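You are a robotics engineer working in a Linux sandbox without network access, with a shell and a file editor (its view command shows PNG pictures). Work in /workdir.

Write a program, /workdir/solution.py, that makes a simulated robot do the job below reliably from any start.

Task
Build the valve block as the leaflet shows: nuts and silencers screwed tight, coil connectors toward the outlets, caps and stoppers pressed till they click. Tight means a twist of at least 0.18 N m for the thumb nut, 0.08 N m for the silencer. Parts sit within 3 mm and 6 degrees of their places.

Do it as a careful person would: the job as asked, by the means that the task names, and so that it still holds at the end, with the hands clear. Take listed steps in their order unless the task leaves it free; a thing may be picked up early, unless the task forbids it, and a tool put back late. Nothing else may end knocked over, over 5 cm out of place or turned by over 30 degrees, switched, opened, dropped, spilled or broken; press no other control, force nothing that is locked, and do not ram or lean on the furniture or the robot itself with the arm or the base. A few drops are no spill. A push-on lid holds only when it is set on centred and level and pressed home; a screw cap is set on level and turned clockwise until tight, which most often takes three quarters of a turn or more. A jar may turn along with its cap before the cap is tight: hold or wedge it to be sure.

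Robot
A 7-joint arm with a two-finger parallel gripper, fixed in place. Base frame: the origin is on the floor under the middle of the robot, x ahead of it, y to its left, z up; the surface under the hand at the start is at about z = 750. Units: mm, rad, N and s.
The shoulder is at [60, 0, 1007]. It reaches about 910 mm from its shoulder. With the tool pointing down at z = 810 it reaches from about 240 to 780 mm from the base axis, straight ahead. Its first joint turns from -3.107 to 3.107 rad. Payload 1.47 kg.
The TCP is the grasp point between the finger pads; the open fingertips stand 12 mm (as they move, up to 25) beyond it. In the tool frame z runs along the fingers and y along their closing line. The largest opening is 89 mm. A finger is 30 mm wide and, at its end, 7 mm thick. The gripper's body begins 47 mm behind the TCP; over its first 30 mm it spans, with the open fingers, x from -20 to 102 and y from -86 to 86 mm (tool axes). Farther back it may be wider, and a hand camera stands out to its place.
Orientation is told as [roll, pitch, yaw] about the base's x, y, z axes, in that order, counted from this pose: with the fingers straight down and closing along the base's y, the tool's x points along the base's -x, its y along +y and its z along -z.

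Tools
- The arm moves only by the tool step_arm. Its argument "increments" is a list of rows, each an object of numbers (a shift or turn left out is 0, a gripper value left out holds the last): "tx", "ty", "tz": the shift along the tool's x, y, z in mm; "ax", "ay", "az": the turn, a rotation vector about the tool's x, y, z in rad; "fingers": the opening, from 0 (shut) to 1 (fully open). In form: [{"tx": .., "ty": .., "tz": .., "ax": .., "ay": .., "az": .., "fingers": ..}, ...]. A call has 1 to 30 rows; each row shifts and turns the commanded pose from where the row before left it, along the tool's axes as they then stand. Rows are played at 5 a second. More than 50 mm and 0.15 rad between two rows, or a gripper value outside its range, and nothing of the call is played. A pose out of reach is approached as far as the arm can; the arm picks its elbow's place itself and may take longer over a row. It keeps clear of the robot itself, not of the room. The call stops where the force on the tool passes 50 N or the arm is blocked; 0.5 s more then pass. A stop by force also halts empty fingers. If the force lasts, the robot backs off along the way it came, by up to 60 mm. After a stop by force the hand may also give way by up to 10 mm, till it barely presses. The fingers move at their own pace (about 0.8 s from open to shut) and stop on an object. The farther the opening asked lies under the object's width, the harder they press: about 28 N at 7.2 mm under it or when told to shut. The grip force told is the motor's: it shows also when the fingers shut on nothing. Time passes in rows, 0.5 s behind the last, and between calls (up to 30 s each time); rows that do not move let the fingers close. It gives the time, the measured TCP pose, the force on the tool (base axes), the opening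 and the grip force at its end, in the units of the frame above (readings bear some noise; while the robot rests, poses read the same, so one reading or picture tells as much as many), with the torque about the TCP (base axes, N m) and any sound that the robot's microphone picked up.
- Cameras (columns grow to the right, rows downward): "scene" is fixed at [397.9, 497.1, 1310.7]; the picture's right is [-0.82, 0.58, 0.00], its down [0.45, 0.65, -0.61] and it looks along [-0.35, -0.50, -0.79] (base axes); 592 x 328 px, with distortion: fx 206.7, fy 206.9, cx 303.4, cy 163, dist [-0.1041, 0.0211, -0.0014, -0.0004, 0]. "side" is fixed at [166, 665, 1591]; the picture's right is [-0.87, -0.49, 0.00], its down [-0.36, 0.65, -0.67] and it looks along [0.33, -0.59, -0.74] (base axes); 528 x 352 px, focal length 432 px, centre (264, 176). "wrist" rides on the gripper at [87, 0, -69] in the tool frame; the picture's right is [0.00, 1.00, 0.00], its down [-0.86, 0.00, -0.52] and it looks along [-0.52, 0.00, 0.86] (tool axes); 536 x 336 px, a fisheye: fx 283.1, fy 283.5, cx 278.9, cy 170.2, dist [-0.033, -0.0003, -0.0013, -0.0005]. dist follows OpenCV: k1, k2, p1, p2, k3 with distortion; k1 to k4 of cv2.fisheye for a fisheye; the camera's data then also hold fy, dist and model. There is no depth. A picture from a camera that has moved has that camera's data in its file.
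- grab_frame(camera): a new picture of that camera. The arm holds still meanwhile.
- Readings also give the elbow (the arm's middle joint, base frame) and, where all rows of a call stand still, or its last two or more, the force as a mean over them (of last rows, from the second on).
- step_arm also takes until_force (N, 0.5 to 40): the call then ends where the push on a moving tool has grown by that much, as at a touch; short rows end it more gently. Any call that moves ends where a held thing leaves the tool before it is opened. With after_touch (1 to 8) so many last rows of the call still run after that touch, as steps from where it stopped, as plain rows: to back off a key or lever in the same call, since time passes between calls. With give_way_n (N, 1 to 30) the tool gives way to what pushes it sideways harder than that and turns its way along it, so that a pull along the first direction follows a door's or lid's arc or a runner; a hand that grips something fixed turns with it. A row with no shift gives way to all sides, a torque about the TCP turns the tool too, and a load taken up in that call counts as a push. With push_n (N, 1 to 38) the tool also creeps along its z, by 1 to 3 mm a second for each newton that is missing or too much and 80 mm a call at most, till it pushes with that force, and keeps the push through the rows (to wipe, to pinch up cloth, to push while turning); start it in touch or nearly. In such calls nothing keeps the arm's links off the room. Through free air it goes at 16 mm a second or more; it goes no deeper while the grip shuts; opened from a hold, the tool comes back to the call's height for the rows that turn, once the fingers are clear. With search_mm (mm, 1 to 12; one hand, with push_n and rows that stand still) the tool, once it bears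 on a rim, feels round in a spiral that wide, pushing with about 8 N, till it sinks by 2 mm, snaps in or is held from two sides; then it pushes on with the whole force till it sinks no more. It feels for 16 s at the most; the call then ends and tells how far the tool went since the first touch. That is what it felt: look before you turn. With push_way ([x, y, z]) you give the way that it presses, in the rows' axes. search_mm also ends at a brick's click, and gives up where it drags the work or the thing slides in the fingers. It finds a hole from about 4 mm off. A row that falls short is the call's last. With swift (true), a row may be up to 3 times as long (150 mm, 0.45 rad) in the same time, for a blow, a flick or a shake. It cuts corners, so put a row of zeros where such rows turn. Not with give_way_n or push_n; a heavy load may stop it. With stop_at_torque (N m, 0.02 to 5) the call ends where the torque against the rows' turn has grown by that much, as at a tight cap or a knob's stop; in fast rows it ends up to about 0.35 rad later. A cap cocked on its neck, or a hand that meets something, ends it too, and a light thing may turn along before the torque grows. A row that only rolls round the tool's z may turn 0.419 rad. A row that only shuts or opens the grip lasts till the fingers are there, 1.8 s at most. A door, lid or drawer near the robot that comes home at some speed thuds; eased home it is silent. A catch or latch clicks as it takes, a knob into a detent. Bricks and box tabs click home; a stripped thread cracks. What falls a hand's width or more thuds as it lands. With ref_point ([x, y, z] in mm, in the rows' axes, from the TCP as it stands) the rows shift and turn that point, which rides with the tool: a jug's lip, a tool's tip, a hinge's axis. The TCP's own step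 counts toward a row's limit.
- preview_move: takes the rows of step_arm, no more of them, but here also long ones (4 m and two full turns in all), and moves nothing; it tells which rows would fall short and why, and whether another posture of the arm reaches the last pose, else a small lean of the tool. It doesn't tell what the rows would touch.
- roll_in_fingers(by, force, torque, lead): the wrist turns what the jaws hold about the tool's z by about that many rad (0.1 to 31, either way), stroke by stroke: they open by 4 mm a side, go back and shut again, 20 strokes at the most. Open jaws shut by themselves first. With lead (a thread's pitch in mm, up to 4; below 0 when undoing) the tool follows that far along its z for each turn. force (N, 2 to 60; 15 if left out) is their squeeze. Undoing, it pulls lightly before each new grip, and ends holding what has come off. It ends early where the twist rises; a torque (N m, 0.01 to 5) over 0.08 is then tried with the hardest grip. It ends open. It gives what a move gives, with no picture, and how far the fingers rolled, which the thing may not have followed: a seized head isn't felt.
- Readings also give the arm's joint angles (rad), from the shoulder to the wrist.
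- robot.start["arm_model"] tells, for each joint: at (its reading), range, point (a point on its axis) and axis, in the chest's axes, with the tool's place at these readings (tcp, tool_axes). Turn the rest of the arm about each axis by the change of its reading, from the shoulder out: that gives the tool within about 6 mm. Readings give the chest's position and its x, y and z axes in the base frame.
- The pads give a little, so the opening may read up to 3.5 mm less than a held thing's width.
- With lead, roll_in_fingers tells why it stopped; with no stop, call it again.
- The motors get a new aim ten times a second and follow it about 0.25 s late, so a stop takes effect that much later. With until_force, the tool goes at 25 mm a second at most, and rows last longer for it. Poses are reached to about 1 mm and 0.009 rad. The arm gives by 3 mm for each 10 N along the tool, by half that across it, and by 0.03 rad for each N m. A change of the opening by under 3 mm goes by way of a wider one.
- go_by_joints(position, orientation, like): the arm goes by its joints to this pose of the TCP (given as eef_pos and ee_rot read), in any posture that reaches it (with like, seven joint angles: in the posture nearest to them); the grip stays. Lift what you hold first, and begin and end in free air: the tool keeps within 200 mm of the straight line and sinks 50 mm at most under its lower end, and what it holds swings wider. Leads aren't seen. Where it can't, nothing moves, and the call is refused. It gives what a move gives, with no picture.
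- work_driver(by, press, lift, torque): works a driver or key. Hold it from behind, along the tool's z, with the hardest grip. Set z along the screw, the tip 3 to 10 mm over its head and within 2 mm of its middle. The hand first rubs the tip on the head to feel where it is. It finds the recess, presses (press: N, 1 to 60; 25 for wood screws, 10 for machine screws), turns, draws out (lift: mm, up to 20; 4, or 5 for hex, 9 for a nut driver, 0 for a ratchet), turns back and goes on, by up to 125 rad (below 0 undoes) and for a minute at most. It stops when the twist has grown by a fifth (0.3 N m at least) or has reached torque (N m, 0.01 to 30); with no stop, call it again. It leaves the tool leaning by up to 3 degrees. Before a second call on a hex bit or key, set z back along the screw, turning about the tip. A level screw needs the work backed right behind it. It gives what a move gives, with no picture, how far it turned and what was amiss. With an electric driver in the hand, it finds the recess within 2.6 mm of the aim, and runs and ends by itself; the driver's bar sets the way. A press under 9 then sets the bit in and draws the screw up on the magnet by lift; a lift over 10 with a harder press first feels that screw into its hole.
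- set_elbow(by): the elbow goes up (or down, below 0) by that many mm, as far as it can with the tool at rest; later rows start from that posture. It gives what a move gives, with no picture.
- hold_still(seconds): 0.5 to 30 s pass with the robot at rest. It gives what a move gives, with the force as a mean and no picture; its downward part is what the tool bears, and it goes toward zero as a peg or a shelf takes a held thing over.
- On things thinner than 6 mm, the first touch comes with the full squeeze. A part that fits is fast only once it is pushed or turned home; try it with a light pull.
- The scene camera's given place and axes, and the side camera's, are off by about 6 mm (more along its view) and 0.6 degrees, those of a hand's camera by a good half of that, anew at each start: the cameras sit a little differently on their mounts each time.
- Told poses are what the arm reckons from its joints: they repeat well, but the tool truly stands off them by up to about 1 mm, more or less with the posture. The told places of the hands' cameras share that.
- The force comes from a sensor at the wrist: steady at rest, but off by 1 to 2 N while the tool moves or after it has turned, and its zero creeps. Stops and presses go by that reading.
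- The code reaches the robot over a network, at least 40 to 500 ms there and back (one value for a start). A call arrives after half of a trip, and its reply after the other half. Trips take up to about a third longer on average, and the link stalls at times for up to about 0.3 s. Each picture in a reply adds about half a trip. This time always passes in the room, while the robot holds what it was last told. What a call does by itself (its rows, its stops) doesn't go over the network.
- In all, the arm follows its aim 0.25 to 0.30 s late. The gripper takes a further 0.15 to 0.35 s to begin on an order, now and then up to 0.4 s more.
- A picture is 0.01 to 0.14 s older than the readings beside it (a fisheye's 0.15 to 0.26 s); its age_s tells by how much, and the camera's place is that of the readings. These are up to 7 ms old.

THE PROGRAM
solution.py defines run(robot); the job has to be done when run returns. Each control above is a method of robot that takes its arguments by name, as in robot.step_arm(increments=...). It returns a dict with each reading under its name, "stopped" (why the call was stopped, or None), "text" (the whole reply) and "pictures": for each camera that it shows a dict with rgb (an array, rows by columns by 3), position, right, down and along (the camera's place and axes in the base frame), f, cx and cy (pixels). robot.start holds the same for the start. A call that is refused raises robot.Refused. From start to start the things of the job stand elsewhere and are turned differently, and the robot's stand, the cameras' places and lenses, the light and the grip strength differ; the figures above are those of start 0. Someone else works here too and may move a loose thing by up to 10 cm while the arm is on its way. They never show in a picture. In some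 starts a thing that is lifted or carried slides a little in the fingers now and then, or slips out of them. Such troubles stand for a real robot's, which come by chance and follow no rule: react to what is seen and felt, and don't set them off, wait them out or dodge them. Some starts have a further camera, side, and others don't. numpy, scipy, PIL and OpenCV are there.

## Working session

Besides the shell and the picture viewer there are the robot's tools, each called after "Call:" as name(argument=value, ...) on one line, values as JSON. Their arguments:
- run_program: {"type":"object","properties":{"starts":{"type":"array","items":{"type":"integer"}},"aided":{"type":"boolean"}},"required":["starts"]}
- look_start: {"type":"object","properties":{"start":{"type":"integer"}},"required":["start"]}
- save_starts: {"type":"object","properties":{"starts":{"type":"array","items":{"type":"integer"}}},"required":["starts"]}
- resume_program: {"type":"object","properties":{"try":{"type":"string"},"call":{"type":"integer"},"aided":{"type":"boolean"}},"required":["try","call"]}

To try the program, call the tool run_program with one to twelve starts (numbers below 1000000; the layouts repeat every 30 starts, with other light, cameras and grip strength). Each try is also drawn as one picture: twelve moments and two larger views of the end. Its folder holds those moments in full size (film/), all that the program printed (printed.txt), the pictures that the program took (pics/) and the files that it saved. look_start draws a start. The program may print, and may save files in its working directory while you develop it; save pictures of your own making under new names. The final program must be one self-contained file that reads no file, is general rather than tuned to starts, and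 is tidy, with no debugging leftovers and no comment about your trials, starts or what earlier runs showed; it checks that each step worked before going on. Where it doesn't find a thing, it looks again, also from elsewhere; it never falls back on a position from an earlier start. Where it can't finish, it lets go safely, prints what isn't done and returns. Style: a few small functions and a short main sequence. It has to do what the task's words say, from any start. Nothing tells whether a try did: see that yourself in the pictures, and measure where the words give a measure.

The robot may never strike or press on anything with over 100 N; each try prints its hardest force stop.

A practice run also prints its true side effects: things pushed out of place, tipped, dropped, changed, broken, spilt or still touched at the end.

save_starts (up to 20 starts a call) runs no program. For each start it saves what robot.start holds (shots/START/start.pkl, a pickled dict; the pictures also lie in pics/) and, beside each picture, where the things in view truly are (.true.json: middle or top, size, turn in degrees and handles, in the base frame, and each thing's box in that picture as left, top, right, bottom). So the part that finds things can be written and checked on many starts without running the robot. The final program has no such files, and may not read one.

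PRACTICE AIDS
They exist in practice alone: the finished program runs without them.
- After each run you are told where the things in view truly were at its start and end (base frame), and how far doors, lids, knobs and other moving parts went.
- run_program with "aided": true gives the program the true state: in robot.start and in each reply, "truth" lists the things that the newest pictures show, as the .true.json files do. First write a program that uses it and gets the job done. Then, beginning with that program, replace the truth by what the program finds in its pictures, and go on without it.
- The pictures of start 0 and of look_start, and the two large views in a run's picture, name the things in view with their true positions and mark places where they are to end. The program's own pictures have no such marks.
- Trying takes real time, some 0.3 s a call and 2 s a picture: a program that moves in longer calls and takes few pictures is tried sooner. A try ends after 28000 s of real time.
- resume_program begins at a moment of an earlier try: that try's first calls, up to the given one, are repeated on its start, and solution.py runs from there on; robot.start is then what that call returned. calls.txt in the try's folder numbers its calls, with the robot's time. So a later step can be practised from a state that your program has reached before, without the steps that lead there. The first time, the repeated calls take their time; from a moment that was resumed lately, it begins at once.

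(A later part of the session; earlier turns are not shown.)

```bash
cd /workdir; cat src/b_see.py
```

```text
# ---------------------------------------------------------------- pictures

def pick(image, x, y, outside=0):
    """The image's values at those columns and rows."""
    x, y = np.atleast_2d(np.float32(x), np.float32(y))
    return cv2.remap(image, x, y, cv2.INTER_LINEAR, borderValue=outside)


def blur(image, sigma):
    return cv2.GaussianBlur(image, (0, 0), sigma)


class Picture:
    """A wrist picture. Its camera's pose is the tool's pose times the mount."""
    mount = frame([86.8, 0, -70], turn([-0.4255, -0.4263, 1.529]))
    grey = np.zeros(3)

    def __init__(self, shot, tool, opening):
        self.rgb, self.tool, self.opening = shot["rgb"], tool, opening
        self.focal, self.middle = np.array([shot["f"], shot["fy"]]), np.array([shot["cx"], shot["cy"]])
        self.lens = np.r_[shot["dist"][3::-1], 1]

    @property
    def camera(self):
        return self.tool @ Picture.mount

    def project(self, points):
        camera = self.camera
        q = (points - camera[:3, 3]) @ camera[:3, :3]
        side = np.hypot(q[..., 0], q[..., 1]) + 1e-9
        angle = np.minimum(np.arctan2(side, q[..., 2]), 1.5)
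        return q[..., :2] * (angle * np.polyval(self.lens, angle ** 2) / side)[..., None] * self.focal + self.middle

    def covers(self, pixels, margin=3):
        size = np.array(self.rgb.shape[1::-1])
        inside = ((pixels > margin) & (pixels < size - 1 - margin)).all(-1)
        return inside & (np.linalg.norm(pixels - self.middle, axis=-1) < 272 - margin)

    def look(self, points, solids):
        """Colours along the rays to those points, and the depth and paint of what is known there."""
        eye, pixels = self.camera[:3, 3], self.project(points)
        fingers = moved(hand_solids(self.opening)[:9], self.tool)
        depth, paint = cast(solids + fingers, eye, unit(points - eye))
        depth[~self.covers(pixels)] = 0
        colours = pick(np.float32(self.rgb), pixels[..., 0], pixels[..., 1])
        return colours, depth, paint

    def sees(self, points, depth, slack=2):
        return depth > np.linalg.norm(points - self.camera[:3, 3], axis=-1) - slack


def tones(colours):
    """Log red over green, log blue over green, and log brightness."""
    red, green, blue = np.moveaxis(np.log(colours + 4), -1, 0)
    return np.stack([red - green, blue - green, (red + green + blue) / 3], -1)


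# Each paint, relative to the fixtures' grey: a line of hues from ... to, its width, a range of brightness.
PAINTS = {
    MAT: ((-0.37, -0.20), (-0.24, -0.15), 0.01, (-1.3, 0.2)),
    GREY: ((0.0, 0.0), (0.0, 0.01), 0.01, (-0.35, 0.6)),
    RED: ((0.8, -0.14), (1.4, -0.14), 0.05, (-2.5, 0.3)),
    BLUE: ((-0.8, 0.66), (-0.35, 0.52), 0.05, (-2.0, 0.3)),
    BLACK: ((0.0, 0.0), (-0.08, -0.04), 0.01, (-4.0, -0.55)),
    YELLOW: ((0.18, -0.9), (0.24, -1.6), 0.02, (-1.2, 0.3)),
    GREEN: ((-0.6, -0.43), (-1.05, -0.65), 0.02, (-1.5, 0.2)),
    TAN: ((0.25, -0.42), (0.32, -0.58), 0.02, (-1.3, 0.2)),
    BRASS: ((0.19, -0.58), (0.14, -0.85), 0.05, (-1.8, 0.4)),
    STEEL: ((0.0, 0.0), (-0.16, -0.12), 0.04, (-4.0, 1.0)),
    HOLE: ((0.0, 0.0), (0.0, 0.01), 9.0, (-5.0, -1.45)),
    WHITE: ((0.0, -0.03), (0.0, -0.09), 0.01, (-0.5, 0.7)),
    ANY: ((0.0, 0.0), (0.0, 0.01), 9.0, (-9.0, 9.0)),
}


def unlike(tone, paint):
    """How far tones are from a paint."""
    start, end, width, (dark, bright) = PAINTS[paint]
    line, hue = np.float32(end) - np.float32(start), tone[..., :2] - np.float32(start)
    hue = hue - np.clip(hue @ line / (line @ line), 0, 1)[..., None] * line
    off_hue = np.maximum(np.hypot(hue[..., 0], hue[..., 1]) - width, 0)
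    return np.hypot(off_hue, 0.4 * (tone[..., 2] - np.clip(tone[..., 2], dark, bright)))


def evidence(colours, known):
    """A function that tells, from -1 to 1, where a paint explains the colours better than the known paints."""
    tone = tones(colours) - np.float32(Picture.grey)
    rival = np.full(known.shape, 0.35, np.float32)
    for paint in np.unique(known):
        near = cv2.dilate(np.uint8(known == paint), np.ones((3, 3))) > 0
        rival[near] = np.minimum(rival[near], unlike(tone[near], paint))

    @cache
    def for_paint(paint):
        miss = unlike(tone, paint)
        return (rival - miss) / (rival + miss + 0.1)
    return for_paint


# ---------------------------------------------------------------- finding the fixtures

CELL = 4
PLAN = grid(np.arange(280, 960, CELL), np.arange(-800, 800, CELL), [0])[:, :, 0]


def redness(pictures, z):
    """The table seen from above: how much redder than the mat each cell at that height is."""
    points, layers = PLAN + UP * z, []
    for picture in pictures:
        colours, depth, _ = picture.look(points, [])
        layers.append(np.where(picture.sees(points, depth), tones(colours)[..., 0], np.nan))
    layers = np.sort(layers, 0)
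    median = np.take_along_axis(layers, np.isfinite(layers).sum(0, keepdims=True) // 2, 0)[0]
    return median - np.nanpercentile(median[(PLAN[..., 0] < 800) & (abs(PLAN[..., 1]) < 450)], 25)


def find_rectangle(mask, sizes, z, yaws=np.arange(-0.48, 0.5, 0.04)):
    """The pose and size at which a rectangle stands out best in a plan mask, and by how much."""
    def match(size, yaw):
        cells = int(np.hypot(*size) / 2 + 20) // CELL
        span = CELL * np.arange(-cells, cells + 1)
        beyond = (abs(grid(span, span) @ turn([0, 0, yaw])[:2, :2]) - np.array(size) / 2).max(-1)
        inner, rim = beyond < 0, abs(beyond - 10) < 10
        contrast = cv2.filter2D(np.float32(mask), -1, np.float32(inner / inner.sum() - rim / rim.sum()))
        x, y, _ = PLAN.reshape(-1, 3)[contrast.argmax()]
        return level(x, y, z, yaw), size, contrast.max()

    yaw = yaw_of(max((match(sizes[0], yaw) for yaw in yaws), key=lambda m: m[2])[0])
    return max((match(size, yaw) for size in sizes), key=lambda m: m[2])


def find_edges(picture, points, tangents, reach):
    """The strongest edge across each model edge: its pixel, its normal and a weight."""
    pixels = picture.project(points)
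    along = unit(picture.project(points + 0.1 * unit(tangents)) - pixels)
    normal, steps = along[:, ::-1] * [1, -1], np.arange(-reach - 1, reach + 1.1, 0.5)
    image, across = blur(np.float32(picture.rgb), 0.7), pixels[:, None] + normal[:, None] * steps[:, None]
    profile = sum(pick(image, *np.moveaxis(across + k * along[:, None], -1, 0)) for k in (-1, 0, 1)) / 3
    slope, steps = np.linalg.norm(profile[:, 2:] - profile[:, :-2], axis=2), steps[1:-1]
    peak = (slope * np.exp(-0.5 * (steps / reach) ** 2))[:, 1:-1].argmax(1) + 1
    a, b, c = (slope[np.arange(len(peak)), peak + k] for k in (-1, 0, 1))
    offset = steps[peak] + 0.5 * np.clip(0.5 * (a - c) / np.minimum(a - 2 * b + c, -1e-6), -1, 1)
    return pixels + normal * offset[:, None], normal, np.minimum(b / 15, 1) * (b > 4)


FLAT, ANY_POSE, STRETCH = [0, 1, 5], [0, 1, 2, 3, 4, 5], [0, 1, 5, 6, 7]


def fit_edges(pictures, solids, pose, free, reaches=(12, 8, 5, 3, 2), calibrate=False):
    """Moves a pose till the edges of its face z = 0 meet those in the pictures; tells the share that do.

    free picks out of three shifts, three turns and two stretches. calibrate fits the camera's mount too.
    """
    points, tangents = gathered(outline, [s for s in solids if s.half[2] < 0.5], 5)
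    mount, values = Picture.mount, np.zeros(len(free) + 6 * calibrate)

    def shifted(values):
        step = np.zeros(10)
        step[free] = values[:len(free)]
        if calibrate:
            Picture.mount = mount @ frame(values[-6:-3], turn(values[-3:] / 200))
        return pose @ frame(step[:3], turn(step[3:6] / 200)) @ np.diag(1 + step[6:] / 200)

    def misses(values, found):
        placed = put(shifted(values), points)
        return np.concatenate([((p.project(placed[seen]) - pixels) * normal).sum(1) * weight
                               for p, seen, pixels, normal, weight in found] + [0.03 * values])

    for reach in reaches:
        now = shifted(values)
        placed, along = put(now, points), tangents @ now[:3, :3].T
        shown = [(p, p.sees(placed, p.look(placed[None], [])[1][0])) for p in pictures]
        found = [(p, seen, *find_edges(p, placed[seen], along[seen], reach)) for p, seen in shown if seen.any()]
        values = least_squares(misses, values, args=(found,), loss="cauchy", f_scale=reach / 4, ftol=1e-4).x
    weights = np.concatenate([f[-1] for f in found] + [0 * values])
    return shifted(values), np.mean(abs(misses(values, found)) < weights)


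def is_grey(red):
    return (red > 0.17) & (red < 0.8)


def find_block(pictures):
    """The block's pose; the camera's mount and its tone of grey are measured on it."""
    pose, _, _ = find_rectangle(is_grey(redness(pictures, TABLE + 30)), [(91, 286)], TABLE + 32)
    pose, _ = fit_edges(pictures, BLOCK, pose, FLAT, (12, 8, 5))
    pose, met = fit_edges(pictures, BLOCK, pose, FLAT, (8, 5, 3, 2), calibrate=True)
    log('block', pose[:3, 3], yaw_of(pose), met)  #DEV
    if met < 0.7:
        raise Trouble("the block was not found")
    top = put(pose, grid(spread(35, 10), spread(130, 10), [0])[:, :, 0])
    looks = [picture.look(top, moved(BLOCK, pose)) for picture in pictures]
    Picture.grey = np.median(np.concatenate([tones(c)[(paint == GREY) & (d > 0)] for c, d, paint in looks]), 0)
    return pose


def find_slab(pictures, mask, width, height):
    """The rack or the tray, as solids; their lengths vary."""
    sizes = [(width + dx, 210 + dy) for dx in (0, -20, 20) for dy in (0, -20, 20, 40)]
    pose, size, _ = find_rectangle(mask, sizes, TABLE + height)
    pose, met = fit_edges(pictures, slab(*size, height), pose, STRETCH, (16, 12, 8, 5, 3, 2))
    stretch = np.linalg.norm(pose[:3, :2], axis=0)
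    log('slab', pose[:3, 3], round(yaw_of(pose), 3), size, size * stretch, round(met, 2))  #DEV
    if met < 0.6:
        raise Trouble("the rack or the tray was not found")
    return level(*pose[:3, 3], yaw_of(pose)), slab(*size * stretch, height)


def find_leaflet(pictures, mask):
    """The pose of the middle of the leaflet's lower edge; x runs up its slope."""
    pose, _, _ = find_rectangle(mask, [(40, 421)], TABLE + 4)
    pose, met = fit_edges(pictures, LEAFLET, pose @ frame([-20, 0, 0], turn([0, -1.07, 0])), ANY_POSE)
    log('leaflet', pose[:3, 3], Rotation.from_matrix(pose[:3, :3]).as_euler('xyz'), round(met, 2))  #DEV
    if met < 0.6:
        raise Trouble("the leaflet was not found")
    return pose


def find_plate(pictures):
    """The plate, wherever it lies."""
    finds = [find_rectangle(redness(pictures, z) > 0.8, [(34, 280)], z, spread(np.pi / 2, 0.06))
             for z in TABLE + np.array([8, 22, 45, 85])]
    pose, met = fit_edges(pictures, PLATE.solids, max(finds, key=lambda find: find[2])[0], ANY_POSE)
    flat = pose[2, 2] > np.cos(0.05)
    if flat:
        pose, met = fit_edges(pictures, PLATE.solids, level(*pose[:3, 3], yaw_of(pose)), [2] + FLAT, (3, 2))
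    log('plate', pose[:3, 3], Rotation.from_matrix(pose[:3, :3]).as_euler('xyz'), round(met, 2))  #DEV
    if met < 0.6:
        raise Trouble("the plate was not found")
    return Part(PLATE, pose, 0 if flat else None, met, met)


def drawn_coils(leaflet):
    """Where the leaflet's view from above shows the coil of each bore."""
    return put(leaflet, [[61.2, 0.57 * y - 101.5, 0] for _, y in BORES])


def read_coils(pictures, leaflet):
    """The kind of coil that the leaflet shows on each bore."""
    patch = grid(spread(9, 1), spread(9, 1), [0])[:, :, 0] @ leaflet[:3, :3].T
    points, readings = drawn_coils(leaflet)[:, None, None] + patch, []
    for picture in pictures:
        colours, depth, _ = picture.look(points.reshape(-1, len(patch), 3), [])
        hue = (tones(colours) - Picture.grey)[..., 1].reshape(len(BORES), -1)
        shown = picture.sees(points, depth.reshape(points.shape[:-1])).all((1, 2)) & (hue.min(1) < -0.5)
        readings.append(np.where(shown, np.percentile(hue, 85, axis=1), np.nan))
    blue = np.ma.median(np.ma.masked_invalid(readings), 0).filled(np.nan)
    log('coil reading', blue)  #DEV
    low, high = np.sort(blue)[1:3]
    if np.isnan(blue).any() or high - low < 0.15:
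        raise Trouble("the leaflet could not be read")
    return [BLUE_COIL if b > low else BLACK_COIL for b in blue]
```

```bash
cd /workdir; cat src/c_parts.py
```

```text
# ---------------------------------------------------------------- finding the parts

class Relief:
    """The height of the solids' tops over a patch of the table."""

    def __init__(self, solids, middle, reach, cell):
        self.cell, self.corner = cell, np.asarray(middle)[:2] - reach
        count = np.broadcast_to(np.ceil(2 * np.asarray(reach) / cell).astype(int) + 1, 2)
        self.heights = np.full(count, TABLE, np.float32)
        for s in solids:
            box_reach = (abs(s.pose[:3, :3]) @ s.half)[:2]
            low, high = (np.clip((s.pose[:2, 3] + k * box_reach - self.corner) / cell + 1 + k, 0, count).astype(int)
                         for k in (-1, 1))
            if s.paint != MAT and (high > low).all():
                cells = grid(range(low[0], high[0]), range(low[1], high[1]), [0])[:, :, 0] * cell
                window = self.heights[low[0]:high[0], low[1]:high[1]]
                np.maximum(window, 1200 - cast([s], cells + [*self.corner, 1200], -UP)[0], out=window)
        self.widened = {}

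    def under(self, points, margin=0):
        """The greatest height within the margin of each point; the least, if the margin is below 0."""
        if margin not in self.widened:
            size = 2 * round(abs(margin) / self.cell) + 1
            disc = cv2.getStructuringElement(cv2.MORPH_ELLIPSE, (size, size))
            self.widened[margin] = (cv2.dilate if margin > 0 else cv2.erode)(self.heights, disc)
        row, column = (np.clip((points[..., i] - self.corner[i]) / self.cell + 0.5, 0, self.heights.shape[i] - 1)
                       .astype(np.int32) for i in (0, 1))
        return self.widened[margin][row, column]


Model = namedtuple("Model", "points normals paints tangents ways shown")


@cache
def model(kind, step):
    """Surface points then edge points of a part, and which of them show from each way of looking."""
    faces, normals = gathered(skin, kind.solids, step)
    paints = np.concatenate([np.full(len(skin(s, step)[0]), s.paint) for s in kind.solids])
    edges, tangents = gathered(outline, kind.solids, step)
    rise = spread(np.pi / 2, 0.06) if kind.round else np.arcsin(spread(1, 0.005))
    about = np.arange(len(rise)) * (0 if kind.round else 2.39996)
    ways = np.stack([np.cos(rise) * np.cos(about), np.cos(rise) * np.sin(about), np.sin(rise)], 1)
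    starts = np.concatenate([faces + 0.05 * unit(normals), edges * (1 + 0.3 / np.abs(edges).max(1, keepdims=True))])
    shown = cast(kind.solids, starts + 0.05 * ways[:, None], ways[:, None])[0] > 1000
    shown[:, :len(faces)] |= ((ways @ unit(normals).T < 0.15) & shown[:, :len(faces)].any(0)) & (not kind.round)
    keep = shown.any(0)
    face = keep[:len(faces)]
    return Model(np.float32(np.concatenate([faces, edges])[keep].T), np.float32(normals[face].T), paints[face],
                 np.float32(tangents[keep[len(faces):]].T), ways.T, np.float32(shown[:, keep]))


class Glimpse:
    """A square cut from a picture around a place, to judge poses of a part there."""

    def __init__(self, picture, place, reach, solids):
        camera = picture.camera
        way = place - camera[:3, 3]
        camera = frame(camera[:3, 3], turn(swing(camera[:3, 2], unit(way))) @ camera[:3, :3])
        self.inverse, self.focal = np.linalg.inv(camera), float(np.clip(1.3 * np.linalg.norm(way), 250, 330))
        self.scale = self.focal / np.linalg.norm(way)
        self.half = int(reach * self.scale)
        span = np.arange(-self.half, self.half + 1) / self.focal
        rays = grid(span, span, [1])[:, :, 0].swapaxes(0, 1)
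        colours, depth, known = picture.look(put(camera, rays), solids)
        self.depth = np.float32(depth / np.linalg.norm(rays, axis=-1))
        self.evidence, self.edges, self.maps = evidence(blur(colours, 0.6), known), self.edge_map(colours), {}

    @staticmethod
    def edge_map(colours):
        """Edge strength, near 1 on any clear edge, times the cosine and sine of twice its direction."""
        dx, dy = (cv2.Sobel(blur(colours, 0.7), -1, k, 1 - k) / 8 for k in (1, 0))
        double = np.stack([(dx * dx - dy * dy).sum(-1), (2 * dx * dy).sum(-1)], -1)
        strength = np.linalg.norm(double, axis=-1)
        return double / (cv2.dilate(strength, np.ones((3, 3))) + 25)[..., None]

    def judge(self, kind, step, poses):
        """For each pose: the evidence for it, and the most that it could have had."""
        m = model(kind, step)
        if (kind, step) not in self.maps:
            sigma, paints = 0.25 * step * self.scale, np.unique(m.paints)
            self.maps[kind, step] = (np.vstack([blur(self.evidence(p), sigma) for p in paints]),
                                     np.float32(np.searchsorted(paints, m.paints) * len(self.depth)),
                                     blur(self.edges, sigma))
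        atlas, offsets, edges = self.maps[kind, step]
        local = np.float32(self.inverse @ poses)
        axes, place = local[:, :3, :3], local[:, :3, 3:]
        if kind.round:
            side = unit(np.cross(place[..., 0], axes[..., 2]))
            axes = np.stack([np.cross(side, axes[..., 2]), side, axes[..., 2]], -1)
        eye, count = -unit((axes * place).sum(1)), len(offsets)
        q = axes @ m.points + place
        x, y = (q[:, i] * (self.focal / q[:, 2]) + self.half for i in (0, 1))
        shown = m.shown[(eye @ m.ways).argmax(1)] * np.clip(pick(self.depth, x, y) - q[:, 2] + 3, 0, 1)
        area = np.maximum(eye @ m.normals, 0) * shown[:, :count]
        tx, ty = (axes[:, i] @ m.tangents for i in (0, 1))
        length = np.sqrt(tx * tx + ty * ty) + np.float32(1e-6)
        edge = pick(edges, x[:, count:], y[:, count:])
        edge = (edge[..., 0] * (ty * ty - tx * tx) - edge[..., 1] * 2 * tx * ty) / length
        score = (area * pick(atlas, x[:, :count], y[:, :count] + offsets)).sum(1)
        score += EDGE_WORTH * (shown[:, count:] * (edge - 0.1 * length)).sum(1)
        return np.stack([score, area.sum(1) + 0.4 * EDGE_WORTH * (shown[:, count:] * length).sum(1)])


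EDGE_WORTH = 5.0
COARSE, FINE = 5.0, 2.5


def nudged(poses, steps, size):
    """Poses shifted by steps[..., :3] and turned about their middles by steps[..., 3:] / size."""
    turns = turn(steps[..., 3:].reshape(-1, 3) / size).reshape(steps.shape[:-1] + (3, 3))
    return frame(poses[..., :3, 3] + steps[..., :3], turns @ poses[..., :3, :3])


def climb(judge, poses, size, strides, free=np.ones(6), tries=24):
    """Improves each pose by random search with shrinking strides; the best comes first."""
    for stride in strides:
        steps = RNG.normal(size=(len(poses), tries // 2, 6)) * stride * free
        steps = np.concatenate([steps, -steps], 1)
        scores = judge(nudged(poses[:, None], steps, size).reshape(-1, 4, 4)).reshape(-1, tries)
        best = np.take_along_axis(steps, np.argsort(-scores)[:, :tries // 4, None], 1)
        poses = nudged(poses, np.average(best, 1, np.arange(tries // 4, 0, -1)), size)
    scores = judge(poses)
    return poses[np.argsort(-scores)], scores.max()


def distinct(kind, poses, scores, count):
    """The best poses that differ from each other."""
    marks, chosen = put(poses, [[0, 0, 15], [0, 0, -15]] if kind.round else [[-15, 0, 0], [15, 0, 0]]), []
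    marks = marks.reshape(-1, 6)
    if not kind.round:
        marks = np.c_[marks, 10 * abs(poses[:, :3, 2])]
    while len(chosen) < count and scores.max() > -np.inf:
        chosen.append(scores.argmax())
        scores = np.where(np.linalg.norm(marks - marks[chosen[-1]], axis=1) < 9, -np.inf, scores)
    return poses[chosen]


class Finder:
    """Fits parts to the pictures that show a place."""

    def __init__(self, pictures, place, solids, reach=62, solid_ground=True):
        useful = [p for p in pictures if p.covers(p.project(place), 8)]
        useful.sort(key=lambda p: np.linalg.norm(p.camera[:3, 3] - place) + 400 * hidden(p, place, solids))
        self.place, self.glimpses = place, [Glimpse(p, place, reach, solids) for p in useful[:5]]
        self.ground = Relief(solids if solid_ground else [], place, 80, 1.5)

    def judge(self, kind, step):
        def scores(poses):
            points = put(poses, model(kind, COARSE).points.T[::4])
            sunk = np.clip(self.ground.under(points, -3) - points[..., 2] - 1.5, 0, 3).mean(1)
            seen = sum(g.judge(kind, step, poses)[0] for g in self.glimpses) / max(len(self.glimpses), 1)
            return seen - 30 * kind.size * sunk
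        return scores

    def rate(self, kind, pose):
        """The evidence for a pose, and the most that it could have had."""
        return sum((g.judge(kind, FINE, pose[None])[:, 0] for g in self.glimpses), np.zeros(2))

    def quality(self, kind, pose):
        score, most = self.rate(kind, pose)
        return score / (most + 200)

    def guess(self, kind, count=1600):
        """The likeliest rough poses, out of random ones at rest and askew, and the best one's score."""
        middles = [s.pose[:3, 3] for s in kind.solids if s.paint in (kind.paint, BRASS) and s.round == kind.round]
        stances = RNG.choice(3, count, p=(0.4, 0.4, 0.2))
        axes = turn(np.outer(RNG.uniform(-np.pi, np.pi, count), UP)) @ turn([kind.stances[i][0] for i in stances])
        axes[count // 2:] = Rotation.random(count - count // 2, RNG).as_matrix()
        places = self.place - (axes @ RNG.choice(middles, count)[..., None])[..., 0] + RNG.normal(size=(count, 3)) * 4
        resting = self.ground.under(self.place) + np.array([kind.stances[i][1] for i in stances])
        places[:count // 2, 2] = resting[:count // 2]
        poses, judge = frame(places, axes), self.judge(kind, COARSE)
        return climb(judge, distinct(kind, poses, judge(poses), 8), 0.7 * kind.size, (4, 3, 2.5, 2, 1.5, 1), tries=16)

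    def settle(self, kind, poses):
        """The part, from rough poses; it is taken to rest flat unless the pictures say otherwise."""
        size, coarse, fine = 0.7 * kind.size, self.judge(kind, COARSE), self.judge(kind, FINE)
        poses = np.concatenate([poses, poses[0] @ frame(axes=QUARTERS)])
        poses, _ = climb(fine, distinct(kind, poses, coarse(poses), 3), size, (1.5, 1.2, 1, 0.8), tries=16)
        poses, askew = climb(fine, poses[:1], size, np.geomspace(1, 0.25, 7))
        stance, flat = nearest_stance(kind, poses[0])
        floor = self.ground.under(flat[:3, 3])
        resting = abs(floor + kind.stances[stance][1] - flat[2, 3]) < 4
        flat[2, 3] = floor + kind.stances[stance][1] if resting else flat[2, 3]
        flat, score = climb(fine, flat[None], size, np.geomspace(1, 0.2, 6), np.array([1, 1, not resting, 0, 0, 1]), 16)
        points = put(poses[0], kind.points)
        propped = not resting or (self.ground.under(points, 3) > np.maximum(points[:, 2] - 1.5, floor + 1)).any()
        if score < askew - (0.06 if propped else 0.25) * abs(askew):
            flat, stance, score = poses, None, askew
        return Part(kind, flat[0], stance, score, self.quality(kind, flat[0]))

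    def seated(self, kind, pose):
        """The upright pose at or a little above the given one that suits the pictures best, and its quality."""
        poses, _ = climb(self.judge(kind, FINE), raised(pose, np.array([0.0, 4, 8])), 0.7 * kind.size,
                         np.geomspace(1.5, 0.2, 8), np.array([1, 1, 1, 0, 0, 1]), 16)
        return poses[0], self.quality(kind, poses[0])


def hidden(picture, place, solids):
    """The share of a small ball around the place that the picture cannot show."""
    points = (place + 9 * np.r_[np.eye(3), -np.eye(3)[:2]])[None]
    return 1 - picture.sees(points, picture.look(points, solids)[1], 5).mean()


def nearest_stance(kind, pose):
    """The way of resting on a table that is nearest to a pose, and the pose turned into it."""
    up, options = pose[2, :3], []
    for index, (tilt, _, _) in enumerate(kind.stances):
        rest_up = turn(tilt)[2]
        if kind.round:
            options.append((index, np.r_[unit(up[:2]) * np.hypot(*rest_up[:2]), rest_up[2]]))
        else:
            options += [(index, rest_up), (index, rest_up @ FLIP)]
    index, rest_up = max(options, key=lambda option: option[1] @ up)
    axes = pose[:3, :3] @ turn(swing(rest_up, up))
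    return index, frame(pose[:3, 3], axes if kind.round or axes[2, 2] > -0.5 else axes @ FLIP)


def top_toward(part, way):
    """A coil's ends look alike: its top is taken to be the upper end or, if it lies, the one that faces that way."""
    flipped = not part.kind.round and part.pose[:3, 2] @ (UP + 0.4 * unit(way)) < 0
    return part._replace(pose=part.pose @ frame(axes=FLIP)) if flipped else part


def seeds(pictures, solids, middle, reach):
    """Places where the pictures agree on the paint of some part that is not yet known, likeliest first."""
    relief = Relief(solids, middle, np.add(reach, 10), CELL)
    cells = grid(*[c + spread(r, CELL) for c, r in zip(middle[:2], np.broadcast_to(reach, 2))], [0])[:, :, 0]
    floor = np.minimum(relief.under(cells), TABLE + 45)
    paints, found = sorted({kind.paint for kind in KINDS}), []
    for lift in (10, 22):
        points, votes, voters = cells + (floor + lift)[..., None] * UP, dict.fromkeys(paints, 0), 0.7
        for picture in pictures:
            colours, depth, known = picture.look(points, solids)
            sees, tell = picture.sees(points, depth) & (known != ANY), evidence(colours, known)
            voters = voters + sees
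            votes = {paint: votes[paint] + sees * tell(paint) for paint in paints}
        for paint in paints:
            share = blur(np.float32(votes[paint] / voters), 1.5 if paint in (BLUE, BLACK) else 0.7)
            peaks = (share > 0.12) & (share == cv2.dilate(share, np.ones((7, 7))))
            found += [(vote, paint, place) for vote, place in zip(share[peaks], points[peaks])]
    return sorted(found, key=lambda seed: -seed[0])


RIVALS = [(CARTRIDGE, SILENCER, CAP), (NUT, BLACK_COIL), (STOPPER,), (BLUE_COIL,)]


def solids_of(parts):
    return [s for part in parts for s in moved(part.kind.solids, part.pose)]


def discover(pictures, solids, middle, reach):
    """The parts in an area that are not among the known solids."""
    parts, tried = [], []
    for vote, paint, place in seeds(pictures, solids, middle, reach):
        kinds = next(group for group in RIVALS if paint in [kind.paint for kind in group])
        if any(np.linalg.norm(put(p.pose, p.kind.points) - place, axis=1).min() < 9 for p in parts if p.kind in kinds):
            continue
        if any(group is kinds and np.linalg.norm(place - other) < 11 for group, other in tried):
            continue
        tried.append((kinds, place))
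        finder = Finder(pictures, place, solids + solids_of(parts))
        guesses = [(kind, *finder.guess(kind)) for kind in kinds]
        best = max(score for _, _, score in guesses)
        fits = [finder.settle(kind, poses) for kind, poses, score in guesses if score > max(0.75 * best, 25)]
        part = max(fits, key=lambda p: p.score, default=None)
        log('seed', round(vote, 2), paint, place, [(k.name, int(s)) for k, _, s in guesses], [(p.kind.name, int(p.score), round(p.quality, 2)) for p in fits])  #DEV
        if part and part.quality > 0.22:
            parts.append(part)
    return parts
```

```bash
cd /workdir; cat src/a_shapes.py; cat dev/hooks.py dev/lib.py dev/v.sh; cat tmp/j.py tmp/k1.py
```

```text
"""Builds the valve block as its leaflet shows, seeing through the wrist camera.

Lengths are mm, angles rad, forces N. A pose is a 4x4 matrix in the base frame.
"""
from collections import namedtuple
from contextlib import suppress
from functools import cache
from itertools import product

import cv2
import numpy as np
from scipy.optimize import least_squares
from scipy.spatial.transform import Rotation

cv2.setNumThreads(1)
RNG = np.random.default_rng(0)
TABLE = 750.0
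UP = np.array([0.0, 0.0, 1.0])


class Trouble(Exception):
    """A step did not work out."""


# ---------------------------------------------------------------- geometry

def turn(vector):
    return Rotation.from_rotvec(vector).as_matrix()


def frame(place=(0, 0, 0), axes=np.eye(3)):
    """A pose, or a stack of poses."""
    place = np.asarray(place, float)
    pose = np.zeros(np.broadcast_shapes(place.shape[:-1], axes.shape[:-2]) + (4, 4))
    pose[..., :3, :3], pose[..., :3, 3], pose[..., 3, 3] = axes, place, 1
    return pose


def level(x, y, z, yaw=0.0):
    return frame([x, y, z], turn([0, 0, yaw]))


def raised(pose, height):
    return frame(np.multiply.outer(height, UP)) @ pose


def put(pose, points):
    return np.asarray(points) @ pose[..., :3, :3].swapaxes(-1, -2) + pose[..., None, :3, 3]


def unit(vectors):
    return vectors / (np.linalg.norm(vectors, axis=-1, keepdims=True) + 1e-12)


def apart(a, b):
    return np.linalg.norm(a[..., :3, 3] - b[..., :3, 3], axis=-1)


def angle_between(a, b):
    return Rotation.from_matrix(b[:3, :3] @ a[:3, :3].T).magnitude()


def between(a, b, share):
    """The pose that share of the way from a to b."""
    spin = Rotation.from_matrix(b[:3, :3] @ a[:3, :3].T).as_rotvec()
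    return frame(a[:3, 3] + share * (b - a)[:3, 3], turn(share * spin) @ a[:3, :3])


def yaw_of(pose):
    return np.arctan2(pose[1, 0], pose[0, 0])


def wrap(angle):
    return (angle + np.pi) % (2 * np.pi) - np.pi


def swing(a, b):
    """The shortest turn, as a rotation vector, that takes direction a to b."""
    axis = np.cross(a, b)
    return unit(axis + [1e-9, 0, 0]) * np.arctan2(np.linalg.norm(axis), np.dot(a, b))


def grid(*axes):
    return np.stack(np.meshgrid(*axes, indexing="ij"), -1).astype(float)


def spread(half, step):
    """The middles of cells of about that size between -half and half."""
    count = max(1, round(2 * half / step))
    return (np.arange(count) + 0.5) * 2 * half / count - half


# ---------------------------------------------------------------- solids

MAT, GREY, RED, BLUE, BLACK, YELLOW, GREEN, TAN, BRASS, STEEL, HOLE, WHITE, ANY = range(13)
Solid = namedtuple("Solid", "round pose half paint")


def box(x, y, z, paint=ANY):
    """A box from three ranges; a single number is a size about zero."""
    low, high = np.array([(-r / 2, r / 2) if np.isscalar(r) else r for r in (x, y, z)], float).T
    return Solid(False, frame((low + high) / 2), abs(high - low) / 2, paint)


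def rod(width, z, paint=ANY, at=(0, 0)):
    return Solid(True, frame([*at, np.mean(z)]), np.array([width, width, z[1] - z[0]]) / 2, paint)


def hole(width, z, at=(0, 0), paint=HOLE):
    return rod(width, (z - 0.15, z + 0.15), paint, at)


def slab(x, y, height, top=GREY, flanks=STEEL):
    """A block whose top is the plane z = 0."""
    return [box(x, y, (-height, -0.3), flanks), box(x, y, (-0.3, 0), top)]


def moved(solids, pose):
    return [s._replace(pose=pose @ s.pose) for s in solids]


def cast(solids, origins, rays):
    """How far each ray goes till it meets a solid, and that solid's paint."""
    origins, rays = (np.asarray(a, np.float32) for a in np.broadcast_arrays(origins, rays))
    shape, origins, rays = rays.shape[:-1], origins.reshape(-1, 3), rays.reshape(-1, 3)
    depth, paint = np.full(len(rays), 1e4, np.float32), np.full(len(rays), ANY)
    along, square = (origins * rays).sum(1), (origins * origins).sum(1)
    for s in solids:
        middle, axes, half = (np.float32(a) for a in (s.pose[:3, 3], s.pose[:3, :3], s.half))
        miss = square - 2 * (origins @ middle) + middle @ middle - (rays @ middle - along) ** 2
        near = np.flatnonzero(miss < half @ half + 4)
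        o, d = axes.T @ (origins[near] - middle).T, axes.T @ rays[near].T + np.float32(1e-7)
        reach = half[:, None] / abs(d)
        enter, leave = -o / d - reach, -o / d + reach
        if s.round:
            a = d[0] ** 2 + d[1] ** 2
            b = (o[0] * d[0] + o[1] * d[1]) / a
            chord = half[0] ** 2 / a - ((o[0] * d[1] - o[1] * d[0]) / a) ** 2
            chord = np.sign(chord) * np.sqrt(abs(chord))
            enter[:2], leave[:2] = -b - chord, -b + chord
        enter, leave = enter.max(0), leave.min(0)
        hit = (enter < leave) & (leave > 0) & (enter < depth[near])
        depth[near[hit]], paint[near[hit]] = enter[hit], s.paint
    return depth.reshape(shape), paint.reshape(shape)


def ring(radius, step):
    angle = spread(np.pi, min(step / radius, 0.6))
    return np.stack([np.cos(angle), np.sin(angle), 0 * angle], 1)


def skin(s, step):
    """Points on a solid's surface, and their normals scaled by the area each stands for."""
    if s.round:
        radius, half = s.half[0], s.half[2]
        out, heights = ring(radius, step), spread(half, step)
        faces = [(out * radius + UP * z, out * 4 * np.pi * radius * half / len(heights)) for z in heights]
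        bands = radius / 2 + spread(radius / 2, step)
        faces += [(ring(r, step) * r + UP * half * side, UP * side * 2 * np.pi * r * radius / len(bands))
                  for r in bands for side in (-1, 1)]
    else:
        faces = [(grid(*[[side * h] if i == axis else spread(h, step) for i, h in enumerate(s.half)]).reshape(-1, 3),
                  np.eye(3)[axis] * side * 4 * s.half.prod() / s.half[axis]) for axis in range(3) for side in (-1, 1)]
    normals = np.concatenate([np.broadcast_to(n / len(p), p.shape) for p, n in faces])
    return put(s.pose, np.concatenate([p for p, _ in faces])), normals @ s.pose[:3, :3].T


def outline(s, step):
    """Points on a solid's edges (a rod's flanks as seen from x), and the stretch of edge at each."""
    if s.round:
        radius, half = s.half[0], s.half[2]
        out = ring(radius, step)
        lines = [(out * radius + UP * z, np.cross(UP, out) * 2 * np.pi * radius)
                 for z in ((-half, half) if half > 0.5 else (0,))]
        lines += [(grid([0], [y], spread(half, step)).reshape(-1, 3), UP * 2 * half)
                  for y in (-radius, radius) if half > 0.5]
    else:
        lines = [(grid(*[spread(h, step) if i == axis else (-h, h) for i, h in enumerate(s.half)]).reshape(-1, 3),
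                  np.eye(3)[axis] * 8 * s.half[axis]) for axis in range(3)]
    tangents = np.concatenate([np.broadcast_to(t / len(p), p.shape) for p, t in lines])
    return put(s.pose, np.concatenate([p for p, _ in lines])), tangents @ s.pose[:3, :3].T


def gathered(sampler, solids, step):
    return [np.concatenate(column) for column in zip(*[sampler(s, step) for s in solids])]


# ---------------------------------------------------------------- the things of the job
# A fixture's frame lies in its top face, x away from the robot.

BORES = [(20.7, y) for y in (-81, -27, 27, 81)]
STUDS = [(20.7, y) for y in (-123.5, 123.5)]
EXHAUSTS = [(-27.3, y) for y in (-107.7, 107.7)]
TEST_PORTS = [(-27.3, y) for y in (-27, 27)]

BLOCK = (slab(91, 286, 32) + [box(42, 330, (-32, -26), STEEL)]
         + [hole(w, 0, at, STEEL) for w, places in ((15.4, BORES), (9.6, EXHAUSTS), (7.8, TEST_PORTS)) for at in places]
         + [rod(w, (0.5, top), STEEL, at) for at in STUDS for w, top in ((14, 4), (8, 21))]
         + [box((-57, -45), (y - 8, y + 8), (-24, -8)) for _, y in BORES])
RACK_HOLES = [hole(w, 0, (x, y), STEEL) for y in (-78, -26, 26, 78) for x, w in ((58, 16), (0, 10))]
REST = [box(58, 204, (-22, -18), STEEL)] + [box(54, (y - 6, y + 6), (-22, -6), STEEL) for y in (-100, 100)]
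LEAFLET = moved(slab(303, 421, 120, ANY, ANY), frame([151.5, 0, 0]))
GROUND = [box((280, 1000), 2000, (TABLE - 10, TABLE), MAT)]

QUARTERS = Rotation.create_group("O").as_matrix()
FLIP = np.diag([1.0, -1.0, -1.0])


class Kind:
    """A sort of part, upright; the fingers grip its first solid.

    stances: the ways it rests on a table, as (tilt vector, height of its origin, regrasps till upright).
    tips: the height of the fingertips on it when it is fitted.
    jaws: turns that take the y axis to a line along which the fingers may close.
    alike: how many turns about its z leave it the same.
    """

    def __init__(self, name, paint, solids, stances, tips, jaws=(np.eye(3),), alike=48):
        self.name, self.paint, self.solids, self.stances, self.tips = name, paint, solids, stances, tips
        self.round, self.width, self.jaws = solids[0].round, 2 * solids[0].half[0], jaws
        self.symmetries = frame(axes=turn(np.outer(np.arange(alike) * 2 * np.pi / alike, UP)))
        self.points = gathered(skin, solids, 3)[0]
        self.size = np.linalg.norm(self.points, axis=1).max()


Part = namedtuple("Part", "kind pose stance score quality", defaults=(0, 0, 1))


def round_stances(half, lying_tilt, lying_height):
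    return [((0, 0, 0), half, 0), ((0, lying_tilt, 0), lying_height, 1), ((0, np.pi, 0), half, 2)]


def coil(name, paint):
    solids = [box(30, 30, 30, paint), box((-21, -15), 22, 20, WHITE), hole(13, 15), hole(13, -15)]
    solids += [box((-27, -21), (y - 0.6, y + 0.6), 6, BRASS) for y in (-6, 0, 6)]
    stances = [((0, 0, 0), 15, 0), ((0, np.pi / 2, 0), 15, 1), ((np.pi / 2, 0, 0), 15, 2), ((-np.pi / 2, 0, 0), 15, 2)]
    jaws = [np.eye(3), turn([np.pi / 2, 0, 0])]
    jaws += [flat @ turn([0, 0, angle]) for flat in jaws for angle in (-0.8, -0.45, 0.45, 0.8)]
    jaws += list(turn([[0.8, 0, 0], UP * np.pi / 2]))
    return Kind(name, paint, solids, stances, 0, jaws + list(FLIP @ jaws), 1)


CARTRIDGE = Kind("cartridge", BRASS, [rod(12, (-12, 34), STEEL), rod(24, (-16, -12), BRASS),
                                      rod(14, (-34, -16), BRASS)], round_stances(34, 1.70, 10.4), 9)
NUT = Kind("thumb nut", BLACK, [rod(27.4, (-3, 8), BLACK), rod(16, (-8, -3), BLACK), hole(8, 8), hole(8, -8)],
           round_stances(8, np.pi / 2, 13.7), -3.5)
SILENCER = Kind("silencer", TAN, [rod(18, (-5, 18.5), TAN), rod(19.4, (-12.5, -5), BRASS),
                                  rod(9.5, (-18.5, -12.5), BRASS)], round_stances(18.5, 1.59, 9.2), 0)
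STOPPER = Kind("stopper", GREEN, [rod(16, (-5, 17), GREEN), rod(8, (-17, -5), GREEN)],
               round_stances(17, np.pi / 2, 8), 0)
CAP = Kind("cap", YELLOW, [rod(21, (-7, 7), YELLOW), hole(12, -7)], round_stances(7, 1.53, 10.4), -4.5)
BLUE_COIL, BLACK_COIL = coil("blue coil", BLUE), coil("black coil", BLACK)
KINDS = [CARTRIDGE, NUT, SILENCER, STOPPER, BLUE_COIL, BLACK_COIL, CAP]
PLATE = Kind("plate", RED, slab(34, 280, 6, RED, RED) + [hole(13, 0, (0, y), ANY) for _, y in BORES]
             + [hole(8.6, 0, (0, y), ANY) for _, y in STUDS], [((0, 0, 0), 6, 0)], -7, [turn(UP * np.pi / 2)], 2)
SCREWS = {NUT: (1.25, 0.25), SILENCER: (0.91, 0.12)}  # lead in mm, torque in N m


def hand_solids(opening):
    """The gripper, its camera and the wrist in the tool frame, the two fingertips first."""
    tip, y = fingertip(opening), opening / 2
    links = [((-18, 0), 7), ((-38, -18), 11), ((-55, -38), 20), ((-72, -55), 35)]
    return ([box(30, (side * y, side * (y + thick)), np.add(z, tip)) for z, thick in links for side in (-1, 1)]
            + [box(40, 2 * min(86, y + 55), (-80, -47)), box(80, 130, (-160, -80)), box((-62, 0), 70, (-130, -85)),
               box((20, 107), 34, (-100, -66)), rod(100, (-300, -160))])


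def fingertip(opening):
    """How far the fingertips stand beyond the TCP."""
    return np.interp(opening, [0, 13, 27, 40, 53, 70, 89], [24.7, 25, 24.8, 23.8, 22, 18.5, 12])
import pickle, time, os
np.set_printoptions(precision=2, suppress=True, linewidth=200, legacy='1.25')
LOG = open('log.txt', 'w', buffering=1)
PICS = open('pics.pkl', 'wb')
STATE = {'clock': 0, 'n': 0, 'truth': None, 'aided': False}
SKIP={'stopped','text','clock','eef_pos','ee_rot','ft_force','ft_torque','grip_width','grip_force','joint angles','elbow',"joints allow a turn about the tool's z of",'chest position','chest axes','truth','pictures','arm_model'}
def log(*a): print(f"[{STATE['clock']:.0f}]", *[round(float(x), 3) if isinstance(x, (float, np.floating)) else x for x in a], file=LOG)
def trace(arm, r):
    STATE['clock'] = r['clock']
    print('   .', r['eef_pos'], r['ee_rot'], 'F', r['ft_force'], 'Tz', r['ft_torque'][2], 'w', r['grip_width'], r['grip_force'], 'J', np.round(r['joint angles'], 1), (r['stopped'] or '')[:50], {k: v for k, v in r.items() if k not in SKIP and not k.startswith(('stopped in', 'mean'))} or '', file=LOG)
def keep(arm, shot):
    STATE['truth'] = shot.get('truth'); STATE['n'] += 1; STATE['aided'] = 'truth' in shot
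    pickle.dump(dict(pictures=shot['pictures'], truth=shot.get('truth', []), read={k: arm.reading[k] for k in ('eef_pos', 'ee_rot', 'grip_width', 'clock')}, mount=Picture.mount, grey=Picture.grey), PICS); PICS.flush()
    print('   . picture', STATE['n'] - 1, file=LOG)
def truly(place):
    if not STATE['truth']: return ''
    t = min(STATE['truth'], key=lambda t: np.linalg.norm(np.array(t['centre']) - place))
    return f"TRUE {t['name'][-9:]} {t['centre']} y{t['yaw']} t{t['tilt']}" if np.linalg.norm(np.array(t['centre']) - place) < 30 else 'TRUE none'
def dump(scene, name):
    pickle.dump(dict(fixed=[tuple(s) for s in scene.fixed], block=scene.block, coils=[k.name for k in scene.coils or []], mount=Picture.mount, grey=Picture.grey,
        loose=[(p.kind.name, *p[1:]) for p in scene.loose], fitted=[(p.kind.name, *p[1:]) for p in scene.fitted]), open(name + '.pkl', 'wb'))
def restore(scene, f):
    d = pickle.load(open(f, 'rb')); K = {k.name: k for k in KINDS + [PLATE]}
    scene.fixed = [Solid(*s) for s in d['fixed']]; scene.block = d['block']; scene.coils = [K[n] for n in d['coils']]
    Picture.mount, Picture.grey = d['mount'], d['grey']
    scene.loose = [Part(K[p[0]], *p[1:]) for p in d['loose']]; scene.fitted = [Part(K[p[0]], *p[1:]) for p in d['fitted']]
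def note_hold(b):
    if not STATE['aided']: return
    picture = b.arm.picture(); at = b.held_pose()[:3, 3]
    if STATE['truth']: t = min(STATE['truth'], key=lambda t: np.linalg.norm(np.array(t['centre']) - at)); log('hold', b.kind.name, 'true off', np.array(t['centre']) - at, 'tilt', t['tilt'])
import glob,pickle,time,sys,os,json
os.environ['OMP_NUM_THREADS']='1'; os.environ['OPENBLAS_NUM_THREADS']='1'
sys.path+=['/workdir/tmp']
for f in sorted(glob.glob('/workdir/src/[a-y]_*.py')): exec(compile(open(f).read(),f,'exec'))
from mont import mont
np.set_printoptions(precision=2,suppress=True,linewidth=170)
MOUNT0=Picture.mount.copy()
def load(run):
    Picture.mount=MOUNT0.copy()
    L=pickle.load(open(run+'/log.pkl','rb')); V=[]
    for r in L:
        T=frame(r['read']['eef_pos'],Rotation.from_euler('xyz',r['read']['ee_rot']).as_matrix()@np.diag([-1.,1,-1]))
        v=Picture(r['pictures']['wrist'],T,r['read']['grip_width']); v.truth=r.get('truth',[]); V.append(v)
    return V
def draw(v,solids,k=2,col=(0,255,255),im=None,step=3):
    if im is None: im=cv2.resize((255*(v.rgb[...,::-1]/255.)**0.75).astype(np.uint8),None,fx=k,fy=k,interpolation=cv2.INTER_CUBIC)
    X,_=gathered(outline,solids,step); X=X[:30000]; d=cast(solids,v.camera[:3,3],unit(X-v.camera[:3,3]))[0]; X=X[v.sees(X,d,1)]
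    for p in ((v.project(X)+.5)*k-.5).round().astype(int):
        if 0<=p[0]<im.shape[1] and 0<=p[1]<im.shape[0]: im[p[1],p[0]]=col
    return im
VERB=False
def log(*a):
    if VERB: print(*a)
NAME={'valve cartridge':'cartridge','solenoid coil':'coil','coil cap':'cap','test port stopper':'stopper','thumb nut':'thumb nut','silencer':'silencer'}
def compare(parts,truth):
    out=[]
    for t in truth:
        if t['name'] not in NAME: continue
        c=np.array(t['centre']); P=[p for p in parts if NAME[t['name']] in p.kind.name]
        cen=lambda p: p.pose[:3,3]-(6*p.pose[:3,0] if not p.kind.round else 0)
        p=min(P,key=lambda p:np.linalg.norm(cen(p)-c),default=None)
        if p is None or np.linalg.norm(cen(p)-c)>15: out.append((t,None,None,None)); continue
        tilt=np.degrees(np.arccos(np.clip(p.pose[2,2],-1,1))); dt=tilt-t['tilt']
        if not p.kind.round: dt=min(dt,180-tilt-t['tilt'],key=abs)
        dy=np.degrees(wrap(yaw_of(p.pose)-np.radians(t['yaw']+90))) if not p.kind.round and t['tilt']<2 else 0
        out.append((t,p,cen(p)-c,(dt,dy)))
    return out
def scene_of(f):
    d=pickle.load(open(f,'rb')); K={k.name:k for k in KINDS+[PLATE]}
    loose=[Part(K[p[0]],*p[1:]) for p in d['loose']]
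    return [Solid(*s) for s in d['fixed']],d['block'],d.get('plate'),loose
def desc(t): return f"{np.degrees(np.arccos(min(1,-t[2,2]))):.0f}{'up' if t[2,0]>0.01 else 'dn'} r{np.degrees(np.arcsin(t[2,1])):.0f}"
def pics(run):
    f=open(run+'/pics.pkl','rb'); V=[]
    while True:
        try: r=pickle.load(f)
        except EOFError: break
        T=frame(r['read']['eef_pos'],Rotation.from_euler('xyz',r['read']['ee_rot']).as_matrix()@DOWN)
        v=Picture(r['pictures']['wrist'],T,r['read']['grip_width']); v.truth=r['truth'] or []; v.clock=r['read']['clock']; V.append(v); Picture.mount,Picture.grey=r['mount'],r['grey']
    return V
def crop(v,place,solids=(),mm=55,out=300):
    p=v.project(np.array(place,float)); k=283/np.linalg.norm(v.camera[:3,3]-place); s=out/(2*mm*k)
    M=np.array([[s,0,out/2-s*p[0]],[0,s,out/2-s*p[1]]]); im=cv2.warpAffine((255*(v.rgb[...,::-1]/255.)**0.75).astype(np.uint8),M,(out,out),flags=cv2.INTER_CUBIC)
    if len(solids):
        X,_=gathered(outline,solids,2); d=cast(solids,v.camera[:3,3],unit(X-v.camera[:3,3]))[0]; X=X[v.sees(X,d,1)]
        for q in (v.project(X)@M[:,:2].T+M[:,2]).round().astype(int):
            if 0<=q[0]<out and 0<=q[1]<out: im[q[1],q[0]]=(255,0,255)
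    return im
def trace(*a): pass
#!/bin/bash
grep -v -E "^   \.|\] seed|\] slab|\] leaflet|\] block|coil reading" /workdir/runs/$1/log.txt | cut -c1-${2:-200}
import re,glob,numpy as np,sys
for f in sorted(glob.glob(sys.argv[1]+'/log.txt')):
    out=[];st=0;t=0;n=0;tot=0
    for l in open(f):
        if l[0]=='[': t=l[1:l.index(']')]
        m=re.match(r'   \. \[(.*?)\] .* J \[(.*?)\]',l)
        if m:
            p=np.array(m[1].split(','),float);J=np.array(m[2].split(),float); tot+=1
            s=abs(J[2])>1.4; n+=s
            if s!=st: out.append(f"{t}{'+' if s else '-'}"); st=s
    print(f[5:17],n,tot,' '.join(out)[:150])
exec(open('/workdir/dev/lib.py').read())
import re
for run in sorted(glob.glob('/workdir/runs/017_*')):
    d=pickle.load(open(run+'/s0.pkl','rb')); M=np.linalg.solve(MOUNT0,d['mount'])
    E=[];S=[]
    for l in open(run+'/log.txt'):
        m=re.match(r'\[\d+\] refit (cartridge|cap|thumb nut|silencer|stopper) \[(.*?)\] .* st 0 .*TRUE .*\[(.*?)\] y',l)
        if m: E.append(np.array(m[2].split(),float)-np.array(m[3].split(','),float))
        m=re.match(r'\[\d+\] SITS\? (cartridge|cap|thumb nut|blue coil|black coil) \[(.*?)\]',l)
        if m: S.append(np.array(m[2].split(),float))
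    E=np.array(E);S=np.array(S);E=E[np.linalg.norm(E,axis=1)<10]
    print(run[-3:],'mount',M[:3,3],np.degrees(Rotation.from_matrix(M[:3,:3]).as_rotvec()),'blk',d['block'][:2,3].round(1),'refit',E.mean(0)[:2],E.std(0)[:2],'sits',np.median(S,0),abs(S).max(0))
```

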